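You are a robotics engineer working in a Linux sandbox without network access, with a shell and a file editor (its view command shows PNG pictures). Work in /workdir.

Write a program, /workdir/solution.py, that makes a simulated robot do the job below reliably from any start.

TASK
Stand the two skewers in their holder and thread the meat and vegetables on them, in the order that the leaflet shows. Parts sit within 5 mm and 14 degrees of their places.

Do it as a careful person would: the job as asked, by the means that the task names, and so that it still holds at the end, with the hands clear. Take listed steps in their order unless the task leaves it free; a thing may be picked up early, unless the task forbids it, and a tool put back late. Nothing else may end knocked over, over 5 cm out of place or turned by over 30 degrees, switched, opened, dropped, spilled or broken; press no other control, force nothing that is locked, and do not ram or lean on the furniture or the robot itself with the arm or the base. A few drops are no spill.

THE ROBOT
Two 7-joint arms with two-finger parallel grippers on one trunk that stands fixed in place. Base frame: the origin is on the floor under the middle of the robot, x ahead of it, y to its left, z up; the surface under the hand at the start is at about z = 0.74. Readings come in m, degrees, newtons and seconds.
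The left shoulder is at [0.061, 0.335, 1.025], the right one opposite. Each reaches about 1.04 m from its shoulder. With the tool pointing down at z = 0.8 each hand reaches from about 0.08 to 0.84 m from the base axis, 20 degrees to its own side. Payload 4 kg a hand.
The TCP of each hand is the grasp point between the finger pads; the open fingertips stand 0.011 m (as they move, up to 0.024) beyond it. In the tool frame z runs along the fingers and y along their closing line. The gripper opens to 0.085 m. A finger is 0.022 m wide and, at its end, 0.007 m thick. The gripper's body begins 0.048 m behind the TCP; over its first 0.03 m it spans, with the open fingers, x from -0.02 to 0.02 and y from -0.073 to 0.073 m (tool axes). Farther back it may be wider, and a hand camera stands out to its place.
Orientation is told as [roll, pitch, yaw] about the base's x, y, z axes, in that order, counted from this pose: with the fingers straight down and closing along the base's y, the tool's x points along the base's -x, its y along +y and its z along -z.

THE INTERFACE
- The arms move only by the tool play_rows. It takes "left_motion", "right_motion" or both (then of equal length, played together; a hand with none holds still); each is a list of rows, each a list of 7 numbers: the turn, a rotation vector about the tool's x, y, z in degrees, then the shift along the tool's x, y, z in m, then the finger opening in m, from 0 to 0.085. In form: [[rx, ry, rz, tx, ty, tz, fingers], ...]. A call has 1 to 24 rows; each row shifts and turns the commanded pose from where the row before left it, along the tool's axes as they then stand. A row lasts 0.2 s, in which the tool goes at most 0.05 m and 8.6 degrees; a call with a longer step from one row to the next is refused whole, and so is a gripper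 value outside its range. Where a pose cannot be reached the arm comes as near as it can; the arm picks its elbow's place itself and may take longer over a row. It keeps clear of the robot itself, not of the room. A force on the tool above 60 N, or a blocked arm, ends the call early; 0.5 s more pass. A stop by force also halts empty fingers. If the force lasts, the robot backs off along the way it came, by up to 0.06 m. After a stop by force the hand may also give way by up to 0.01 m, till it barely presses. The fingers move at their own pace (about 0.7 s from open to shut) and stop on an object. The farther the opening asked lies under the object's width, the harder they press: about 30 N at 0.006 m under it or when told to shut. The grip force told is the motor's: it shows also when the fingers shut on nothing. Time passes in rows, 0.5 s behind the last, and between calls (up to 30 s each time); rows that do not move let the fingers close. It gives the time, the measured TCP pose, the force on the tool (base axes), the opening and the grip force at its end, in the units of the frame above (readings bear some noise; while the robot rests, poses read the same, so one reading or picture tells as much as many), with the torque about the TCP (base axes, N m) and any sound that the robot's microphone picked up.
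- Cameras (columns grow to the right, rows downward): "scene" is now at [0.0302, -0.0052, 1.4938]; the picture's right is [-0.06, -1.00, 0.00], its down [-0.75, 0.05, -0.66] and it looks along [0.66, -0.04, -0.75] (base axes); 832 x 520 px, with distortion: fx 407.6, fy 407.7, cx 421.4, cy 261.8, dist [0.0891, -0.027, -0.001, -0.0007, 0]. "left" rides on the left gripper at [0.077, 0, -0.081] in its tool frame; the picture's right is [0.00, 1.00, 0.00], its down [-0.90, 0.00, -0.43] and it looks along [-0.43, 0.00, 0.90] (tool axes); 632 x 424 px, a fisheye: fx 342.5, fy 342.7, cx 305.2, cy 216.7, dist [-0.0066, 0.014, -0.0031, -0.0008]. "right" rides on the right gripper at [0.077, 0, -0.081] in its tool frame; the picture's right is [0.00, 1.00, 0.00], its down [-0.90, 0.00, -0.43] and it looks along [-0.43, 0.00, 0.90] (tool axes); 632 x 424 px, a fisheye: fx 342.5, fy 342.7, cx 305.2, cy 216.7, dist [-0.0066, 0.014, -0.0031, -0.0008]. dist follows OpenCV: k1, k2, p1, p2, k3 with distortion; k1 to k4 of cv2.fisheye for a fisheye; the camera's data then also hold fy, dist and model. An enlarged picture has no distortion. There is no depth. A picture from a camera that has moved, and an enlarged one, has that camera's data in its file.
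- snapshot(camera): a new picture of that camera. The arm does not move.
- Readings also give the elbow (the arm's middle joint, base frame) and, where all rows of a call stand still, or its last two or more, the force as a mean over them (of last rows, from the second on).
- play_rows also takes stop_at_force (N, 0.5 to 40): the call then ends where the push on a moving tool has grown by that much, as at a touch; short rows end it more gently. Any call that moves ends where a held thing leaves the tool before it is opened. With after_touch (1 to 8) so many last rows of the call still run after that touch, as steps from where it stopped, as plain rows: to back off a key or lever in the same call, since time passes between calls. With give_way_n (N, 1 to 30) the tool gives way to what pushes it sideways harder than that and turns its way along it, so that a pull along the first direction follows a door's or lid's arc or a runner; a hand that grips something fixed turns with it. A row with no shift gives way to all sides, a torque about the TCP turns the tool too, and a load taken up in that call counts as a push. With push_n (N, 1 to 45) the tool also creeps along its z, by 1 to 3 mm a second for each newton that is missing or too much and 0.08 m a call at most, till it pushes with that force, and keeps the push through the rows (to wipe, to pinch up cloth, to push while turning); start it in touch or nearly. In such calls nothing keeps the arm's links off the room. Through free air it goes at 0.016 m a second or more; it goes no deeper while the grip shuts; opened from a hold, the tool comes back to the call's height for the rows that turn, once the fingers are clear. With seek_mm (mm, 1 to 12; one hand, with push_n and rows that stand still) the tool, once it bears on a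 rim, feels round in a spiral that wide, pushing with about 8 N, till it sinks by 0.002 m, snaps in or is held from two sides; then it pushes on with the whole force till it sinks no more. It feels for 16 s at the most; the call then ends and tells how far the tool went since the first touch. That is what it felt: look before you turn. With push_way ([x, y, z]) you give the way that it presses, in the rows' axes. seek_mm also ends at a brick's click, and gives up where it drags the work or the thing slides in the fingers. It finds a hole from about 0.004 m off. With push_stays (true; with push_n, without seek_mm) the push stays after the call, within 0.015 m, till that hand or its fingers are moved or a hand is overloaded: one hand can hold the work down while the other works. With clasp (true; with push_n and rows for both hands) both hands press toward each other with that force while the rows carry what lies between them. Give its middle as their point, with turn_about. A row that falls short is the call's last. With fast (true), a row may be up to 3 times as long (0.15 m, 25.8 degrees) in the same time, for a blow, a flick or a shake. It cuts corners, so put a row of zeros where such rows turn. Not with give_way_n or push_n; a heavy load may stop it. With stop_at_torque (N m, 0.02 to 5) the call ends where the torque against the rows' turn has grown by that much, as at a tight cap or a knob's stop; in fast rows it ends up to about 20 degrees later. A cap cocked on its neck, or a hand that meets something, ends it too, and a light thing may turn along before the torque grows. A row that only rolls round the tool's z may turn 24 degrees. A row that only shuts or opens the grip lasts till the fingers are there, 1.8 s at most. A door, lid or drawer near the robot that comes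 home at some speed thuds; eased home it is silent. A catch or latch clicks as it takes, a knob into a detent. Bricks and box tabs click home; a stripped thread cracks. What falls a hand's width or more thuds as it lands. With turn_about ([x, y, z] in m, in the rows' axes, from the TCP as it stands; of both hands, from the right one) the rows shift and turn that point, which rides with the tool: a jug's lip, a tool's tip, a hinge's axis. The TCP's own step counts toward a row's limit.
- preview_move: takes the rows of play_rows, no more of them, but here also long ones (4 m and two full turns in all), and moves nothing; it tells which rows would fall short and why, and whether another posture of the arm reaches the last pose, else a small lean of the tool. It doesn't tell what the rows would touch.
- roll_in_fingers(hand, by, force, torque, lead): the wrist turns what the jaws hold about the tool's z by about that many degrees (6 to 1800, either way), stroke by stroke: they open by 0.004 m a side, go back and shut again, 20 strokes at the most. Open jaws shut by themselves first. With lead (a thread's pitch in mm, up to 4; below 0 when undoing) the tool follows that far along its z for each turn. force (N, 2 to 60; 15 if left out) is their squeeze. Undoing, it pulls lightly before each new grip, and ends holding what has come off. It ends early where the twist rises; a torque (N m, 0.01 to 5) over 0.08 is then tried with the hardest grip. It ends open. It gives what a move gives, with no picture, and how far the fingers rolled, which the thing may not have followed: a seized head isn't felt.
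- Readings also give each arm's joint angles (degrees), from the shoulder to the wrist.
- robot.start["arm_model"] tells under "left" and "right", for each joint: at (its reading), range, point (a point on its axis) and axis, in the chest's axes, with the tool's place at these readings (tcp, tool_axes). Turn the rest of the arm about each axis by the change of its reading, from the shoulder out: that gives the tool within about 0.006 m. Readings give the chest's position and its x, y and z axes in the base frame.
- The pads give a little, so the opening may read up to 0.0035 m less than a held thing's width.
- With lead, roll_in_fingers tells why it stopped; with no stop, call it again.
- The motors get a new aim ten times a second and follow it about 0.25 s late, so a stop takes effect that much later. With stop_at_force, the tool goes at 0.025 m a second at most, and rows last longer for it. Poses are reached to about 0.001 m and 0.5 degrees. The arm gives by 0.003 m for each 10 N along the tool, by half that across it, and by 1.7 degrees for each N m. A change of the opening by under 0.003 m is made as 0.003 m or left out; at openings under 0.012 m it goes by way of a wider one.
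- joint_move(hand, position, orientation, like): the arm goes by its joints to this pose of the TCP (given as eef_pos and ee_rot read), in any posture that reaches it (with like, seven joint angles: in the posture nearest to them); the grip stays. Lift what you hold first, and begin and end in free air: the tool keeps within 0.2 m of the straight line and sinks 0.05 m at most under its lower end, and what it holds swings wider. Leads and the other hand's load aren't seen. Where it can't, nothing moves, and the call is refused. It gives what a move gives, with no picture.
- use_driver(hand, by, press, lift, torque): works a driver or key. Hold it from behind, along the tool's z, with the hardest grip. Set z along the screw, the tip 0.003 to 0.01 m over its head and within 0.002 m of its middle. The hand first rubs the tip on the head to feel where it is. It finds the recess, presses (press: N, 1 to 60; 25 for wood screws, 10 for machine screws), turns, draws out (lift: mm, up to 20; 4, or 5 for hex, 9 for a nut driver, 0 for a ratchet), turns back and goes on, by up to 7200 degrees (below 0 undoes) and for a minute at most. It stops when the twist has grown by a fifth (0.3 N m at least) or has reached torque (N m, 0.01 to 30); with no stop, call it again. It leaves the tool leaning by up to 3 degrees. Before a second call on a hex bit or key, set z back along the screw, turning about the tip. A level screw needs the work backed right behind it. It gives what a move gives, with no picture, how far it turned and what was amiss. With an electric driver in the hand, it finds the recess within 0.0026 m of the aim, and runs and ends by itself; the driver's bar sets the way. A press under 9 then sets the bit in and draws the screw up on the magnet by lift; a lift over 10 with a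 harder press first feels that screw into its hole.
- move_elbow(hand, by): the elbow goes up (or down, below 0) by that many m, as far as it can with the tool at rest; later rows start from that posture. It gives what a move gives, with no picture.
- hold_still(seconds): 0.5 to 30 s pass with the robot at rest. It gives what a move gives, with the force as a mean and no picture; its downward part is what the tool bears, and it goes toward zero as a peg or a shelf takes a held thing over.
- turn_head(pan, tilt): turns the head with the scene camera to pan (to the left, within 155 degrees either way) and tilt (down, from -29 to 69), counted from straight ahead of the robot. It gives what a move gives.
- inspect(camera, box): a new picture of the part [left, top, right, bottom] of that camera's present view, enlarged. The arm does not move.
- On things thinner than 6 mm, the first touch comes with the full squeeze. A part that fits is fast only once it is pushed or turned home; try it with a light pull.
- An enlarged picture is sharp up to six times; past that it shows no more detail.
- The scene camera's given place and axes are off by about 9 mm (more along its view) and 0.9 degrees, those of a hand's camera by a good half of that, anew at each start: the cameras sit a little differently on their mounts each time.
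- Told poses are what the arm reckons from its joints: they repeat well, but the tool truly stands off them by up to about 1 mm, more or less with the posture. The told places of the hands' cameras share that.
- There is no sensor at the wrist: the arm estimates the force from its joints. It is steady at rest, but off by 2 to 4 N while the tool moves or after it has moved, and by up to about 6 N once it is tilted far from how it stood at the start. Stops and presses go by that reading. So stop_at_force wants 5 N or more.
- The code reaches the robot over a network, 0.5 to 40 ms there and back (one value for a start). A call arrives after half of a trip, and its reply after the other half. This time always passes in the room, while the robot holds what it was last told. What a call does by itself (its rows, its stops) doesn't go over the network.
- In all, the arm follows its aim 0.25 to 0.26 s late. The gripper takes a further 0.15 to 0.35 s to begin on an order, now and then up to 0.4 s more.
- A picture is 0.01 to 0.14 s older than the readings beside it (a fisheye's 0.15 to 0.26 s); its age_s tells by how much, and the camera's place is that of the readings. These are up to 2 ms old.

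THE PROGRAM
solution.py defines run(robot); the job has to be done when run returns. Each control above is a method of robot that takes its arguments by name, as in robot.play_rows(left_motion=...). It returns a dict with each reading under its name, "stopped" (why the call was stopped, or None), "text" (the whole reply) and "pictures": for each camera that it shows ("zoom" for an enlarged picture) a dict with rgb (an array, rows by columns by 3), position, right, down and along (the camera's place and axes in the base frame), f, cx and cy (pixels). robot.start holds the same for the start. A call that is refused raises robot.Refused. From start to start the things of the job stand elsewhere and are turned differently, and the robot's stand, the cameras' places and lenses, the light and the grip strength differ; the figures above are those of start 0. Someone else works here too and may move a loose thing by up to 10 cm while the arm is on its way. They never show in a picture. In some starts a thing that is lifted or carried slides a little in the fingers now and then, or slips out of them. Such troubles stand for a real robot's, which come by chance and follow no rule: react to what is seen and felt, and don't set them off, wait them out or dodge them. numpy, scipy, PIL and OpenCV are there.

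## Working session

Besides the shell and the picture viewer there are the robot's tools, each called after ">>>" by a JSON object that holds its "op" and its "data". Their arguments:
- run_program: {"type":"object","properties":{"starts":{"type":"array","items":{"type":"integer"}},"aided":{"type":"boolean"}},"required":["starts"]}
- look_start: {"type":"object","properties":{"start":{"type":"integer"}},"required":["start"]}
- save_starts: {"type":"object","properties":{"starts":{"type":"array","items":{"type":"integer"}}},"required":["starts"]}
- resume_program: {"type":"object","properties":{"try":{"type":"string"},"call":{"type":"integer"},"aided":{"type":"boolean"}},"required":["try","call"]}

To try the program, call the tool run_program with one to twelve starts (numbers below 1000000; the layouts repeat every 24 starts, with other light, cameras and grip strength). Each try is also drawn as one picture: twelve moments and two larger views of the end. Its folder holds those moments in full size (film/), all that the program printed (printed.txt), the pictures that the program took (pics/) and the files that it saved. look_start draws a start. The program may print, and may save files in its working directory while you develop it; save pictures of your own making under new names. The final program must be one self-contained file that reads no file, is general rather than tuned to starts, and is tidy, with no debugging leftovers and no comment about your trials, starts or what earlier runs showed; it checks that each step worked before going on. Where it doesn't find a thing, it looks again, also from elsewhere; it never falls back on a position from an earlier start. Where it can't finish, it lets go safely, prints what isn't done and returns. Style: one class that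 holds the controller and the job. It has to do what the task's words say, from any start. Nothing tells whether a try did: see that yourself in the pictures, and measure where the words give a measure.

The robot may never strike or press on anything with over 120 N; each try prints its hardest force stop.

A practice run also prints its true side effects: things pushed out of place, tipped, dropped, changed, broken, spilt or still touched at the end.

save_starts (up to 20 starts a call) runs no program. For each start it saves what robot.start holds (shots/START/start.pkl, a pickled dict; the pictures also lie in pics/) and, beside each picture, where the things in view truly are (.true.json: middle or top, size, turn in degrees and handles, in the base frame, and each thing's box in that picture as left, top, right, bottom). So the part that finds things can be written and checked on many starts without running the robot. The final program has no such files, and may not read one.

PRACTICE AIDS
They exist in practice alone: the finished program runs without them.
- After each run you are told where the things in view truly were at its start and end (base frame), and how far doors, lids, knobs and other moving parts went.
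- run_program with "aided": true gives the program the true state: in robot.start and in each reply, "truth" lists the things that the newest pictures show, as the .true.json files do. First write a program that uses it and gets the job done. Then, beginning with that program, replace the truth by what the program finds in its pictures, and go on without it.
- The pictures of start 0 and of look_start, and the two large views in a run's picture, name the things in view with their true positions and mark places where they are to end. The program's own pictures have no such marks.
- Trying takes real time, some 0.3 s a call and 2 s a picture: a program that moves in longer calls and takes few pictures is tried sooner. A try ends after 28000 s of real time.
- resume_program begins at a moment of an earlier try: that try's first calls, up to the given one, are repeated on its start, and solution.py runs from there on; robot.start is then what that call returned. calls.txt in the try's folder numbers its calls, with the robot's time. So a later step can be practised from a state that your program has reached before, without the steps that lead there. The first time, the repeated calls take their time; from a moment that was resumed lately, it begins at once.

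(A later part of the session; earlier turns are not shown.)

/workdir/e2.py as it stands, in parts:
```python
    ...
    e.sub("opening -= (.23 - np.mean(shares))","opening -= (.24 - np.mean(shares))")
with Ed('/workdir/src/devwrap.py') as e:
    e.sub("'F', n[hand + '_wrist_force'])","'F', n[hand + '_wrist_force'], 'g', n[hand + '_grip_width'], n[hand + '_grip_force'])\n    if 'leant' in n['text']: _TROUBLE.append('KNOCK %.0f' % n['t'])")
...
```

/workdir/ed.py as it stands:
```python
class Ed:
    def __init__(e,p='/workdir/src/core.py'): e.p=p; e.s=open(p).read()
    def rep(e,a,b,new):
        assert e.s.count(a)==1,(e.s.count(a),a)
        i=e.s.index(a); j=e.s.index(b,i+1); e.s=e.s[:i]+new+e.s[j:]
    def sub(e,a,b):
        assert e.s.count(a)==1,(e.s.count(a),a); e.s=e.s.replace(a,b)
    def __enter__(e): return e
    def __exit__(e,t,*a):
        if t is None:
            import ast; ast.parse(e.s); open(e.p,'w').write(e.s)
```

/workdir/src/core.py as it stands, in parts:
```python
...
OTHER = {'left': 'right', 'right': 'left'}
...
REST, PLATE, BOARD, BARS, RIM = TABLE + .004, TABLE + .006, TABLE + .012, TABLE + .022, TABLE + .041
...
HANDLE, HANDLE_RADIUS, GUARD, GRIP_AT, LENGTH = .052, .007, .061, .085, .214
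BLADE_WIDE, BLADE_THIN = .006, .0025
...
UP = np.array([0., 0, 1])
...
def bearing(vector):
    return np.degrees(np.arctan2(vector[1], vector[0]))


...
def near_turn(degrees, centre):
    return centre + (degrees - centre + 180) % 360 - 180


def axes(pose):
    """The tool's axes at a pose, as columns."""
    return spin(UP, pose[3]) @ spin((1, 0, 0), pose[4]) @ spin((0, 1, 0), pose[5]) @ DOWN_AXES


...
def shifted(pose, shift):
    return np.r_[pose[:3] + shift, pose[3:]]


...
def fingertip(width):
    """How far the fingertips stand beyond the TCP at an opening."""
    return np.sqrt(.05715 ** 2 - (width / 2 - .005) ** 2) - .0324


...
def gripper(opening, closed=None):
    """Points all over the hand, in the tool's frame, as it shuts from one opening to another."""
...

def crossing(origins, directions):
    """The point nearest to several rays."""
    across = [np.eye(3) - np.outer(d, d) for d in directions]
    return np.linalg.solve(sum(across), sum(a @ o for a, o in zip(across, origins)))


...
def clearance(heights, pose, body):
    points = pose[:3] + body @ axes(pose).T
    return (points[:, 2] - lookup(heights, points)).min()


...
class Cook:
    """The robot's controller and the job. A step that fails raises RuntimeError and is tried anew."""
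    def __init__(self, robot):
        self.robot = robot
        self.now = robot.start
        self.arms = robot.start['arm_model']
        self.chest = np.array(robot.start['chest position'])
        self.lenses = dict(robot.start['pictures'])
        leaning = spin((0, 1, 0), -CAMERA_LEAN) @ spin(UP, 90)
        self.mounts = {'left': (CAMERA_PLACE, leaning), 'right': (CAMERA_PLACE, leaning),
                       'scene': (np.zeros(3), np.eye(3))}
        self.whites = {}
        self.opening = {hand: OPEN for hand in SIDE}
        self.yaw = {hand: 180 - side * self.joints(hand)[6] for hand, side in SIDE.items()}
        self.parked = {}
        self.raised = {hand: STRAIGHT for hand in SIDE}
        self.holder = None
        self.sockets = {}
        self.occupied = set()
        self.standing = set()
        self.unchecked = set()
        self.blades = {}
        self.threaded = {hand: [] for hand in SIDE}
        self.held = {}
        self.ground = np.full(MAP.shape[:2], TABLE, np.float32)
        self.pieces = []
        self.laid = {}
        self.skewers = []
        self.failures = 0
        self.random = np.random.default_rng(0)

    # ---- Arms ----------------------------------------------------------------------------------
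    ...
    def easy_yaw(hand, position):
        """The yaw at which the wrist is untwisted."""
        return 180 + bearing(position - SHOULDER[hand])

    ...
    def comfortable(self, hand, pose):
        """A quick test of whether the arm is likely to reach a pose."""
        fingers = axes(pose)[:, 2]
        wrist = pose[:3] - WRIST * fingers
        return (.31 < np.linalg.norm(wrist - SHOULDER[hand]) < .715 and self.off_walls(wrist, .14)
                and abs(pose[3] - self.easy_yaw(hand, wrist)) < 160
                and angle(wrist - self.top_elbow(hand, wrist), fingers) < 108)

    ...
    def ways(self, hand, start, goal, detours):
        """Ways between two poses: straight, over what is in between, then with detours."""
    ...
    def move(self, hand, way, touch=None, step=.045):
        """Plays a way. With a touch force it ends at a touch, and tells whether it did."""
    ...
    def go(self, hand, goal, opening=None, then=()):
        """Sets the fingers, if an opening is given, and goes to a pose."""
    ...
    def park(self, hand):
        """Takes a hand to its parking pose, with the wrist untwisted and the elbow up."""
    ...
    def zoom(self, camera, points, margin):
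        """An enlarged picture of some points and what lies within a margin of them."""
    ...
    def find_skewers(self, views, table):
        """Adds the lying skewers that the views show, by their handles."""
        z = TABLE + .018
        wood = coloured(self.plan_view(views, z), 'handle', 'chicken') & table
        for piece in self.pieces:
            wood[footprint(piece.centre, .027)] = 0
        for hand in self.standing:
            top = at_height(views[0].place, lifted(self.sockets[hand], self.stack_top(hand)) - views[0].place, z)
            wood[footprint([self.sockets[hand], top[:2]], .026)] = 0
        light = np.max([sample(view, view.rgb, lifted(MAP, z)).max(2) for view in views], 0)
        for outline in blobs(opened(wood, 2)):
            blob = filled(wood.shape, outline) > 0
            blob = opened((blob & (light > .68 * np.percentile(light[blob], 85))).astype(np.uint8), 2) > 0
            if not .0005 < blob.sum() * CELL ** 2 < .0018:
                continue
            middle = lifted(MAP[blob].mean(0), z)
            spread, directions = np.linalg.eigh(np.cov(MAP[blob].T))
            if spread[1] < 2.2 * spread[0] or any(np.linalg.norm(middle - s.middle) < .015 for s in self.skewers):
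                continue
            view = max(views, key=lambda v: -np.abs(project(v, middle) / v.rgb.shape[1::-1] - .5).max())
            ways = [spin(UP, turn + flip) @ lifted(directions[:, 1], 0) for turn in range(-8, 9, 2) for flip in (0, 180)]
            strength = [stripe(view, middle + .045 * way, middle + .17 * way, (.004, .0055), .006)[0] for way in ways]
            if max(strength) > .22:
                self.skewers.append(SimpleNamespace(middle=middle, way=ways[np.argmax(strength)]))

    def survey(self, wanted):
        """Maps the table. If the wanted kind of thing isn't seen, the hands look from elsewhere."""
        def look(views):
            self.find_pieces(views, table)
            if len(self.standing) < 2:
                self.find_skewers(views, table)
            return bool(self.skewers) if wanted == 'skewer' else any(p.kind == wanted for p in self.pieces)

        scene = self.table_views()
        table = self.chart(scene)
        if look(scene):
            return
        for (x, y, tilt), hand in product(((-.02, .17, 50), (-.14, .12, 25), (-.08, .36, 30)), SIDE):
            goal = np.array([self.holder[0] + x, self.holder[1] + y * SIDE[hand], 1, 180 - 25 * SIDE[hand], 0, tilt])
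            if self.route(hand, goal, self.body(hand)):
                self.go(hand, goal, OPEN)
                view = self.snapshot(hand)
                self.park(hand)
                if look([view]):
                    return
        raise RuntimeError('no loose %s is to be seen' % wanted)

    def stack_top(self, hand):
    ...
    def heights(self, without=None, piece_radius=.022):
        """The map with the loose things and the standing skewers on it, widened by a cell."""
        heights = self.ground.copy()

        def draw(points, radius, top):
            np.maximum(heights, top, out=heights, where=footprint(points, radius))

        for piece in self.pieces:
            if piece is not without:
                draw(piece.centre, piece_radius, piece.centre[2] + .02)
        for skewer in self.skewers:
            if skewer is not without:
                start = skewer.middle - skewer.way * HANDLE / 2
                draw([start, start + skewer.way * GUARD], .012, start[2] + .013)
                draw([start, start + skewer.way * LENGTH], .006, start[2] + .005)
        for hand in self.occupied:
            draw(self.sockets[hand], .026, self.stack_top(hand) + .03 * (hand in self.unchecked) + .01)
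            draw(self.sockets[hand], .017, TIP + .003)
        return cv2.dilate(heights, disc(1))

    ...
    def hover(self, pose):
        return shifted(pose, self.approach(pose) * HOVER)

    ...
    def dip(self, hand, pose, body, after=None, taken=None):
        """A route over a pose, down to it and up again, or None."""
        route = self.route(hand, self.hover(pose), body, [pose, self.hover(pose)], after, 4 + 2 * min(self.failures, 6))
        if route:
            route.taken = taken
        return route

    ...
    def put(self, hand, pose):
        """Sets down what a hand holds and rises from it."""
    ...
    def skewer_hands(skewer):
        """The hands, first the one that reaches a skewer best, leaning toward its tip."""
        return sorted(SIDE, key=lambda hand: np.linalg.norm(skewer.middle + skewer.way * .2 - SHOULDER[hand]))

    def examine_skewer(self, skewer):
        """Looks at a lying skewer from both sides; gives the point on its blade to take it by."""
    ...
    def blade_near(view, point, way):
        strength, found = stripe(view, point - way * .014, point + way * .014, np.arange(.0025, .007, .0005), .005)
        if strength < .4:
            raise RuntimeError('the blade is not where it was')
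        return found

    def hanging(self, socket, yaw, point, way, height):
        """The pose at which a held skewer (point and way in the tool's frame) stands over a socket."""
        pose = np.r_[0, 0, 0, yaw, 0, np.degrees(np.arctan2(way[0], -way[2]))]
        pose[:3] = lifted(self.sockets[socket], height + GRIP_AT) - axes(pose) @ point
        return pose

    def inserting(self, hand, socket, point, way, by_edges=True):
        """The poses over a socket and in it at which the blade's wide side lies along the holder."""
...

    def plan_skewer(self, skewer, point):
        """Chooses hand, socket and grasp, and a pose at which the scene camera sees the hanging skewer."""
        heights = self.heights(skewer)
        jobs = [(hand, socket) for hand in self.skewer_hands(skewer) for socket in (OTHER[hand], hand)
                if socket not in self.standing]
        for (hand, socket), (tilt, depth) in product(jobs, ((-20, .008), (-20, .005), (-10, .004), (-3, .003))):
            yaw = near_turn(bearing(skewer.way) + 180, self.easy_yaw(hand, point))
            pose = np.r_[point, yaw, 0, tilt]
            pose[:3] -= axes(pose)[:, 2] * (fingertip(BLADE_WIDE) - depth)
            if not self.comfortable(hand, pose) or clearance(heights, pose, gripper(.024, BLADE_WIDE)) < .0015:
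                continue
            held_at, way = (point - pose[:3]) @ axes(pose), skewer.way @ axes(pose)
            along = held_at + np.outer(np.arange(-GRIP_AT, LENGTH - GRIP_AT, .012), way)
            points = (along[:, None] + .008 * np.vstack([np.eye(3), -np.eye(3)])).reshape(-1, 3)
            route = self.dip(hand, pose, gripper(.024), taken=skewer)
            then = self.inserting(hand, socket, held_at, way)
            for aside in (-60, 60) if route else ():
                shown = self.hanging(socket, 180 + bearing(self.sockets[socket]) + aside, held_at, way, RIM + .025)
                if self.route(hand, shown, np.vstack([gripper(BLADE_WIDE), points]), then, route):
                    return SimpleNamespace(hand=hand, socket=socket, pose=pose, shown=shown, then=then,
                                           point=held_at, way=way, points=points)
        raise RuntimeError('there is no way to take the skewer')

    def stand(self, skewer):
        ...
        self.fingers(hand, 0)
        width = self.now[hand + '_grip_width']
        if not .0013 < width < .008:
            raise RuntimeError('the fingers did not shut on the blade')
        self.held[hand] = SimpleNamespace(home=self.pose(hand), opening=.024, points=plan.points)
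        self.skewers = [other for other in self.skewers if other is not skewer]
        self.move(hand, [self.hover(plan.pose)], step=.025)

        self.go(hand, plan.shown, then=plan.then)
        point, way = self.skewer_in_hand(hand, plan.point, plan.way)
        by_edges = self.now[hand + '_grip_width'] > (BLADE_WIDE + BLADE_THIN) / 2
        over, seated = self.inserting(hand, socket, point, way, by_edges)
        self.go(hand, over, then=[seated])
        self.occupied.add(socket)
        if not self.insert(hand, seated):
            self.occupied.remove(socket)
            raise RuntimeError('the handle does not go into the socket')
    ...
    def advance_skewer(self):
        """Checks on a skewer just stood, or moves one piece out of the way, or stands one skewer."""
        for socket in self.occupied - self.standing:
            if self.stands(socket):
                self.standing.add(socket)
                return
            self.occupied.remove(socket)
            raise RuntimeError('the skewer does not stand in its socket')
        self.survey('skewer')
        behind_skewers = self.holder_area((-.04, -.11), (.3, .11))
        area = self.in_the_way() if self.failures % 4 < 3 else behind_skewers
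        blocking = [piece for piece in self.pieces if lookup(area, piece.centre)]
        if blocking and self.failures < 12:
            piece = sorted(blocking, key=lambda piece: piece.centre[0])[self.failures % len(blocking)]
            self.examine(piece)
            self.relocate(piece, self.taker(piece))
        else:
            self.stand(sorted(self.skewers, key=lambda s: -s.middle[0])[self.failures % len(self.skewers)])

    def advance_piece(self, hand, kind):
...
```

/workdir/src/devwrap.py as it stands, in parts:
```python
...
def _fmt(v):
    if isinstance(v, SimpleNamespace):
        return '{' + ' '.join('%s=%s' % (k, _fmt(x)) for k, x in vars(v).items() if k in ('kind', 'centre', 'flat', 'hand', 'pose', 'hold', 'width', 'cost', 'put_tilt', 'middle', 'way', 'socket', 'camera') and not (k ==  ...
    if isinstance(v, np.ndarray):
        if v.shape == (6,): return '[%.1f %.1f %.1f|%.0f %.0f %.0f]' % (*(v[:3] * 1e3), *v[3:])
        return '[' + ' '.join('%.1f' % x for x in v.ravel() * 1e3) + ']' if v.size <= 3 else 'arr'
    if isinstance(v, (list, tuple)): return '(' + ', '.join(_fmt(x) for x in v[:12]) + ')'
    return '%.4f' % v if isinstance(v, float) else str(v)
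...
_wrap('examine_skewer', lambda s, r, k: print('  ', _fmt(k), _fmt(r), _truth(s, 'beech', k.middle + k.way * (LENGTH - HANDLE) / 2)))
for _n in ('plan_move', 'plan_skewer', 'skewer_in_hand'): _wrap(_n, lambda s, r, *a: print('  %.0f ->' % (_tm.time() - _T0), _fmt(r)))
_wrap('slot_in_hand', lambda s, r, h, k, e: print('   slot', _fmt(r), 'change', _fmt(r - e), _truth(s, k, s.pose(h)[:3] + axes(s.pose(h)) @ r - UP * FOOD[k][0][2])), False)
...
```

View /workdir/v/a.png

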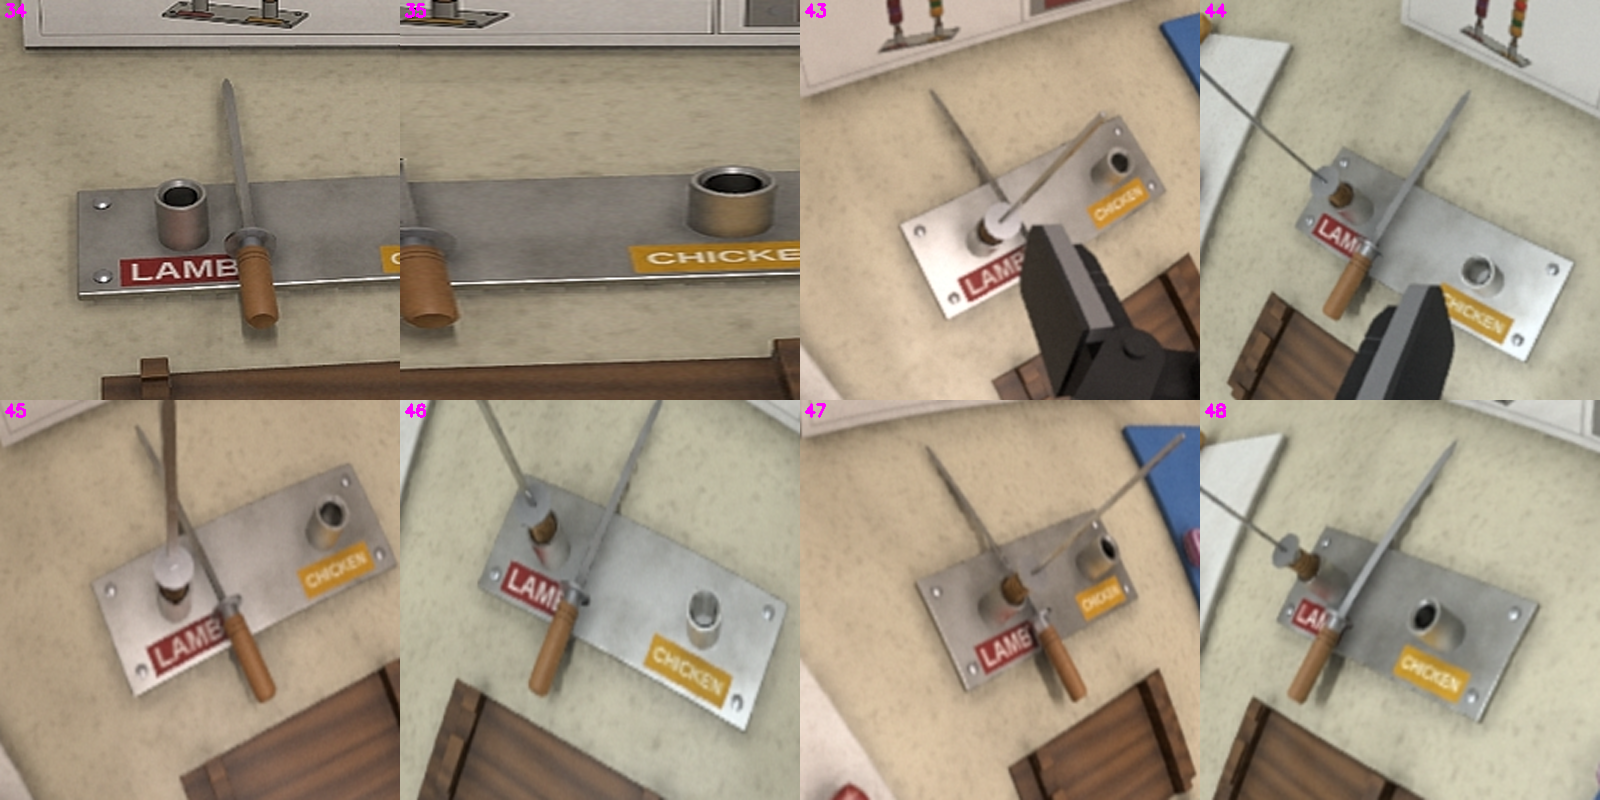

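```bash
cd /workdir && cp src/core.py src/core_033.py && python3 - <<'E'
from ed import Ed
with Ed() as e:
    e.sub("""        self.skewers = []
        self.failures = 0
""","""        self.skewers = []
        self.berths = []
        self.failures = 0
""")
    e.sub("""            if max(strength) > .22:
                self.skewers.append(SimpleNamespace(middle=middle, way=ways[np.argmax(strength)]))
""","""            if max(strength) > .08:
                self.skewers.append(SimpleNamespace(middle=middle, way=ways[np.argmax(strength)], strength=max(strength)))
        self.skewers = sorted(self.skewers, key=lambda skewer: -skewer.strength)[:2 - len(self.standing)]
""")
    e.sub("""            return bool(self.skewers) if wanted == 'skewer' else any(p.kind == wanted for p in self.pieces)
""","""            if wanted == 'skewer':
                return len(self.skewers) + len(self.standing) == 2
            return any(piece.kind == wanted for piece in self.pieces)
""")
    e.sub("""        raise RuntimeError('no loose %s is to be seen' % wanted)
""","""        if wanted != 'skewer' or not self.skewers:
            raise RuntimeError('no loose %s is to be seen' % wanted)
""")
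    e.sub("""                draw([start, start + skewer.way * GUARD], .012, start[2] + .013)
                draw([start, start + skewer.way * LENGTH], .006, start[2] + .005)
""","""                for length, radius, above in ((GUARD, .012, .013), (LENGTH, .006, .005)):
                    end = start + skewer.way * length
                    draw([start, end], radius, max(start[2], end[2]) + above)
""")
    e.rep("    def plan_skewer(self, skewer, point):","        self.go(hand, plan.shown, then=plan.then)",'''    def skewer_pose(self, hand, point, way, along, flip, tilt, depth):
        """The pose that has a lying skewer between the pads, at a distance from its butt and a depth
        behind the fingertips. The tilt counts from square to the skewer; unless the hand is flipped
        by 180 degrees, its camera is on the tip's side."""
        spot = point + way * (along - GRIP_AT)
        rise = np.degrees(np.arcsin(way[2])) * (-1 if flip else 1)
        pose = np.r_[spot, near_turn(bearing(way) + 180 + flip, self.easy_yaw(hand, spot)), 0, tilt + rise]
        return shifted(pose, -axes(pose)[:, 2] * (fingertip(girth(along)) - depth))

    def skewer_grasp(self, hand, skewer, point, hold, heights):
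        """A grasp of a lying skewer with the route down to it, or None. Its point and way tell how the
        skewer then lies in the tool's frame."""
        pose, width = self.skewer_pose(hand, point, skewer.way, *hold), girth(hold[0])
        fingers = gripper(width + .018, width)
        if not self.comfortable(hand, pose) or clearance(heights, pose, fingers) < .0015:
            return None
        point, way = (point - pose[:3]) @ axes(pose), skewer.way @ axes(pose)
        line = point + np.outer(np.arange(-GRIP_AT, LENGTH - GRIP_AT, .012), way)
        points = (line[:, None] + .008 * np.vstack([np.eye(3), -np.eye(3)])).reshape(-1, 3)
        route = self.dip(hand, pose, gripper(width + .018), taken=skewer)
        return route and SimpleNamespace(hand=hand, pose=pose, width=width, opening=width + .018, point=point, way=way,
                                         points=points, body=np.vstack([fingers, points]), route=route)

    def plan_standing(self, skewer, point):
        """A grasp, with a socket and a pose at which the scene camera sees the hanging skewer, or None."""
        heights = self.heights(skewer)
        jobs = [(hand, socket) for hand in self.skewer_hands(skewer) for socket in (OTHER[hand], hand)
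                if socket not in self.standing]
        for (hand, socket), (tilt, depth) in product(jobs, ((-20, .008), (-20, .005), (-10, .004), (-3, .003))):
            grasp = self.skewer_grasp(hand, skewer, point, (GRIP_AT, 0, tilt, depth), heights)
            for aside in (-60, 60) if grasp else ():
                yaw = 180 + bearing(self.sockets[socket]) + aside
                grasp.socket, grasp.shown = socket, self.hanging(socket, yaw, grasp.point, grasp.way, RIM + .025)
                grasp.then = self.inserting(hand, socket, grasp.point, grasp.way)
                if self.route(hand, grasp.shown, grasp.body, grasp.then, grasp.route):
                    return grasp
        return None

    def plan_laying(self, skewer, point):
        """A grasp, with a pose at which it lays a skewer where one was taken from before, or None."""
        heights = self.heights(skewer)
        holds = product((.007, .004), (0, 15, -15, 30, -30, 45, -45, 60), (GRIP_AT, .03, .014, .12, .16), (0, 180))
        for (depth, tilt, along, flip), hand in product(holds, self.skewer_hands(skewer)):
            hold = along, flip, tilt, depth
            grasp = self.skewer_grasp(hand, skewer, point, hold, heights)
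            for berth in self.berths if grasp else ():
                pose = self.skewer_pose(hand, *berth, *hold)
                short = max(.002, .002 - clearance(heights, pose, gripper(grasp.opening, grasp.width)))
                grasp.laid = shifted(pose, UP * short)
                if short < .016 and self.comfortable(hand, grasp.laid) and self.dip(hand, grasp.laid, grasp.body, grasp.route):
                    return grasp
        return None

    def take_skewer(self, skewer, grasp):
        """Goes down from over a skewer, grips it and lifts it."""
        hand = grasp.hand
        if self.move(hand, [grasp.pose], touch=9) and self.pose(hand)[2] > grasp.pose[2] + .002:
            raise RuntimeError('the fingers met something on their way to the skewer')
        self.fingers(hand, 0)
        if not -.0047 < self.now[hand + '_grip_width'] - grasp.width < .002:
            raise RuntimeError('the fingers did not shut on the skewer')
        self.held[hand] = SimpleNamespace(home=self.pose(hand), opening=grasp.opening, points=grasp.points)
        self.skewers = [other for other in self.skewers if other is not skewer]
        self.move(hand, [self.hover(grasp.pose)], step=.025)

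    def stand(self, skewer):
        """Takes a skewer by its blade, swings it upright and lowers its handle into a socket. One that
        lies awkwardly is first laid back."""
        point = self.examine_skewer(skewer)
        direct = self.plan_standing(skewer, point)
        plan = direct or self.plan_laying(skewer, point)
        if not plan:
            raise RuntimeError('there is no way to take the skewer')
        hand = plan.hand
        self.park(OTHER[hand])
        self.go(hand, self.hover(plan.pose), plan.opening, [plan.pose])
        if not direct:
            self.take_skewer(skewer, plan)
            self.put(hand, plan.laid)
            self.failures += 1
            return
        ahead = point + skewer.way * .03
        if np.linalg.norm(self.blade_near(self.zoom(hand, ahead, .03), ahead, skewer.way) - ahead) > .004:
            raise RuntimeError('the skewer has moved')
        self.take_skewer(skewer, plan)
        self.berths.append((point, skewer.way))
        socket = plan.socket
''')
    e.sub('''def crossing(origins, directions):''','''def girth(along):
    """A skewer's greatest width at a distance from its butt, leaving out the guard."""
    return 2 * HANDLE_RADIUS if along < HANDLE else BLADE_WIDE


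def crossing(origins, directions):''')
with Ed('src/devwrap.py') as e:
    e.sub("('plan_move', 'plan_skewer', 'skewer_in_hand')","('plan_move', 'plan_standing', 'plan_laying', 'skewer_in_hand')")
    e.sub("'way', 'socket', 'camera')","'way', 'socket', 'camera', 'laid', 'strength')")
E
grep -n "plan_skewer" *.py src/core.py | head; sed -n '/def stand(self/,/def stands/p' src/core.py; cat oracle.py; cat all.sh st.sh
```

```text
solution.py:1341:    def plan_skewer(self, skewer, point):
solution.py:1367:        plan = self.plan_skewer(skewer, point)
t2.py:8:try: c.plan_skewer(sk,pt)
    def stand(self, skewer):
        """Takes a skewer by its blade, swings it upright and lowers its handle into a socket. One that
        lies awkwardly is first laid back."""
        point = self.examine_skewer(skewer)
        direct = self.plan_standing(skewer, point)
        plan = direct or self.plan_laying(skewer, point)
        if not plan:
            raise RuntimeError('there is no way to take the skewer')
        hand = plan.hand
        self.park(OTHER[hand])
        self.go(hand, self.hover(plan.pose), plan.opening, [plan.pose])
        if not direct:
            self.take_skewer(skewer, plan)
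            self.put(hand, plan.laid)
            self.failures += 1
            return
        ahead = point + skewer.way * .03
        if np.linalg.norm(self.blade_near(self.zoom(hand, ahead, .03), ahead, skewer.way) - ahead) > .004:
            raise RuntimeError('the skewer has moved')
        self.take_skewer(skewer, plan)
        self.berths.append((point, skewer.way))
        socket = plan.socket
        self.go(hand, plan.shown, then=plan.then)
        point, way = self.skewer_in_hand(hand, plan.point, plan.way)
        by_edges = self.now[hand + '_grip_width'] > (BLADE_WIDE + BLADE_THIN) / 2
        over, seated = self.inserting(hand, socket, point, way, by_edges)
        self.go(hand, over, then=[seated])
        self.occupied.add(socket)
        if not self.insert(hand, seated):
            self.occupied.remove(socket)
            raise RuntimeError('the handle does not go into the socket')
        del self.held[hand]
        self.back_off(hand, .03)

    def stands(self, socket):
from fake import *
from types import SimpleNamespace as NS
import time
C.stripe=lambda v,a,b,w,s:(2,(a+b)/2)
class Oracle(C.Cook):
    def setup(c,n):
        c.n=n; c.T=[NS(kind=[k for k in C.FOOD if k in t['name']][0],centre=np.array(t['centre']),axes=C.spin(C.UP,t['yaw'])) for t in things(n) if any(k in t['name'] for k in C.FOOD)]
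        c.S=[NS(middle=np.array(t['centre'])+(0,.081,0),way=np.array([0,-1.,0])) for t in things(n) if 'beech' in t['name']]; c.moves=0; c.log=[]
    def prepare(c):
        for h in C.SIDE: c.raise_elbow(h)
        for h in C.SIDE: c.park(h)
        furnish(c,c.n); y0=c.holder[1]
        c.ground[c.holder_area((-.04,-.11),(.04,.11))&(c.ground<.75)]=C.PLATE
        for b in (.076,-.065): c.ground[C.footprint([(x,y0+b+e) for x in (.535,.625) for e in (-.013,.013)])]=C.BARS
        for t in things(c.n):
            if 'board' in t['name']: c.ground[C.footprint([np.array(t['centre'])+C.spin(C.UP,t['yaw'])@(a,b,0) for a in (-.122,.122) for b in (-.122,.122)])]=C.BOARD
        for p in c.T:
            p.centre[2]=c.ground[C.footprint(p.centre,.008)].max()+C.FOOD[p.kind][0][2]
    def survey(c,w):
        for h in C.SIDE: c.park(h)
        c.pieces=[NS(kind=p.kind,centre=p.centre.copy(),axes=None,true=p) for p in c.T]; c.skewers=list(c.S)
    def zoom(c,cam,pts,m):
        p,R=c.carrier(cam); return NS(place=p+R@c.mounts[cam][0])
    def sight(c,v,*a): return NS(view=v,slot=1)
    silhouette=sight
    def locate(c,p,s): c.set_pose(p,p.true.centre.copy(),p.true.axes)
    def fit_piece(c,k,s,centre,g,st=0): return centre,g[0]
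    def fit_handle(c,s,m,w,f): return m,w
    def slot_in_hand(c,h,k,e): return e
    def pinch(c,h,p): c.fingers(h,.028)
    strays=0
    def follow(c,h,st):
        r=super().follow(h,st); c.strays+=not r; return r
    def stands(c,s): return True
    def share(c,*a): return 1
    def take(c,p,g):
        super().take(p,g); c.T=[t for t in c.T if t is not p.true]; P=c.pose(g.hand); R=C.axes(P); c.inh=(p.kind,(p.centre-P[:3])@R,R.T@getattr(g,'turned',p.axes))
    def put(c,h,pose):
        super().put(h,pose); k,o,A=c.inh; R=C.axes(pose); ce=pose[:3]+R@o; ce[2]=C.lookup(c.ground,ce)+C.FOOD[k][0][2]
        c.T.append(NS(kind=k,centre=ce,axes=C.spin(C.UP,C.bearing((R@A)[:,0])))); c.moves+=1
    def stand(c,s):
        super().stand(s); c.S=[x for x in c.S if x is not s]
    def move(c,h,way,**k):
        r=super().move(h,way,**k); c.log.append(f"{c.now['t']:.0f} {h[0]} {len(way)} {np.round(way[-1]*[1e3,1e3,1e3,1,1,1]).astype(int)} {qs(c,h)} ey {c.now[h+'_elbow'][1]:.2f}"); return r
def sim(n):
    f=Fake(n); c=Oracle(f); c.setup(n); t=time.time(); c.run()
    print(n,'y0',y0of(n),'t',round(f.t),'real',round(time.time()-t),'moves',c.moves,'jm',f.jm,'hits',f.hit[:2],'wall %.3f'%f.wall,'strays',c.strays,flush=True); return c
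if __name__=='__main__':
    for n in sys.argv[1:]:
        c=sim(int(n)); open(f'v/sim{n}.txt','w').write('\n'.join(c.log))
#!/bin/bash
export OMP_NUM_THREADS=1 OPENBLAS_NUM_THREADS=1
printf "%s\n" "$@" | xargs -P2 -I{} sh -c 'timeout 400 python3 oracle.py {} 2>&1 | grep -v "^Both" | uniq -c | tail -8 | cut -c1-200 > v/res{}.txt'
for n in "$@"; do cat v/res$n.txt; done
#!/bin/bash
export OMP_NUM_THREADS=1 OPENBLAS_NUM_THREADS=1
printf "%s\n" "$@" | xargs -P2 -I{} sh -c 'timeout 900 python3 stress.py {} 2>&1 | grep -v "^Both" | uniq -c | tail -8 | cut -c1-200 > v/res{}.txt'
for n in "$@"; do cat v/res$n.txt; done
```

```bash
cd /workdir && python3 - <<'E'
from ed import Ed
with Ed() as e:
    e.sub("""            self.stand(sorted(self.skewers, key=lambda s: -s.middle[0])[self.failures % len(self.skewers)])
""","""            skewers = sorted(self.skewers, key=lambda s: np.linalg.norm((s.middle + s.way * .08)[:2] - self.holder[:2]))
            self.stand(skewers[self.failures // 3 % len(skewers)])
""")
    e.sub("""        self.berths.append((point, skewer.way))
        socket = plan.socket
        self.go(hand, plan.shown, then=plan.then)
""","""        self.berths.append((point, skewer.way))
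        self.set_in_socket(hand, plan)

    def set_in_socket(self, hand, plan):
        socket = plan.socket
        self.go(hand, plan.shown, then=plan.then)
""")
E
cat > src/droptest.py <<'E'

# ---- drop test (dev only): opens the fingers at a random moment of a skewer's carry
_play0 = Cook.play; _set0 = Cook.set_in_socket; _D = {'n': 0, 'left': None}
def _set(self, hand, plan):
    if 'rng' not in _D:
        _D['rng'] = np.random.default_rng(int(abs(self.robot.start['left_eef_pos'][0] * 1e4 + self.robot.start['pictures']['scene']['f'] * 100)) + _OPT.get('seed', 0))
    _D['n'] += 1
    _D['left'] = int(_D['rng'].integers(7, 34)) if _D['n'] in (1, 3, 5) or (_D['n'] in (2, 4) and len(self.standing) == 1 and _D['rng'].random() < .5) else None
    try: _set0(self, hand, plan)
    finally: _D['left'] = None
def _pl(self, hand, rows, **k):
    if _D['left'] is not None and hand in self.held and not k:
        moving = [i for i, r in enumerate(rows) if np.abs(r[:6]).max() > 0]
        if _D['left'] < len(moving):
            i = _D['left']; _D['left'] = None
            rows = [list(r) for r in rows[:i + 3]]
            for r in rows[i:]: r[6] = .016
            _play0(self, hand, rows); self.yaw[hand] = self.pose(hand)[3]
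            print('   DROPPED at', _fmt(self.pose(hand))); self.opening[hand] = .016
            self.held.pop(hand); raise RuntimeError('test drop')
        _D['left'] -= len(moving)
    _play0(self, hand, rows, **k)
Cook.play = _pl; Cook.set_in_socket = _set
_OPT['stop'] = lambda s: len(s.standing) == 2 or len(_TROUBLE) > 7
E
cat src/core.py src/devwrap.py src/droptest.py > solution.py; python3 -c "import ast;ast.parse(open('solution.py').read())"; ./all.sh 0 7 17 9; grep -n "persist" src/devwrap.py
```

```text
      1 0 y0 -0.1 t 879 real 38 moves 13 jm 4 hits [] wall 0.595 strays 8
      1 7 y0 -0.2 t 724 real 29 moves 9 jm 3 hits [] wall 0.585 strays 5
      1 17 y0 -0.2 t 755 real 27 moves 8 jm 3 hits [] wall 0.605 strays 3
      1 9 y0 -0.05 t 726 real 29 moves 7 jm 5 hits [] wall 0.582 strays 1
74:_persist = Cook.persist
83:    return _persist(self, done, st, *a)
84:Cook.persist = _p; _TROUBLE = []; _STATES = []
```

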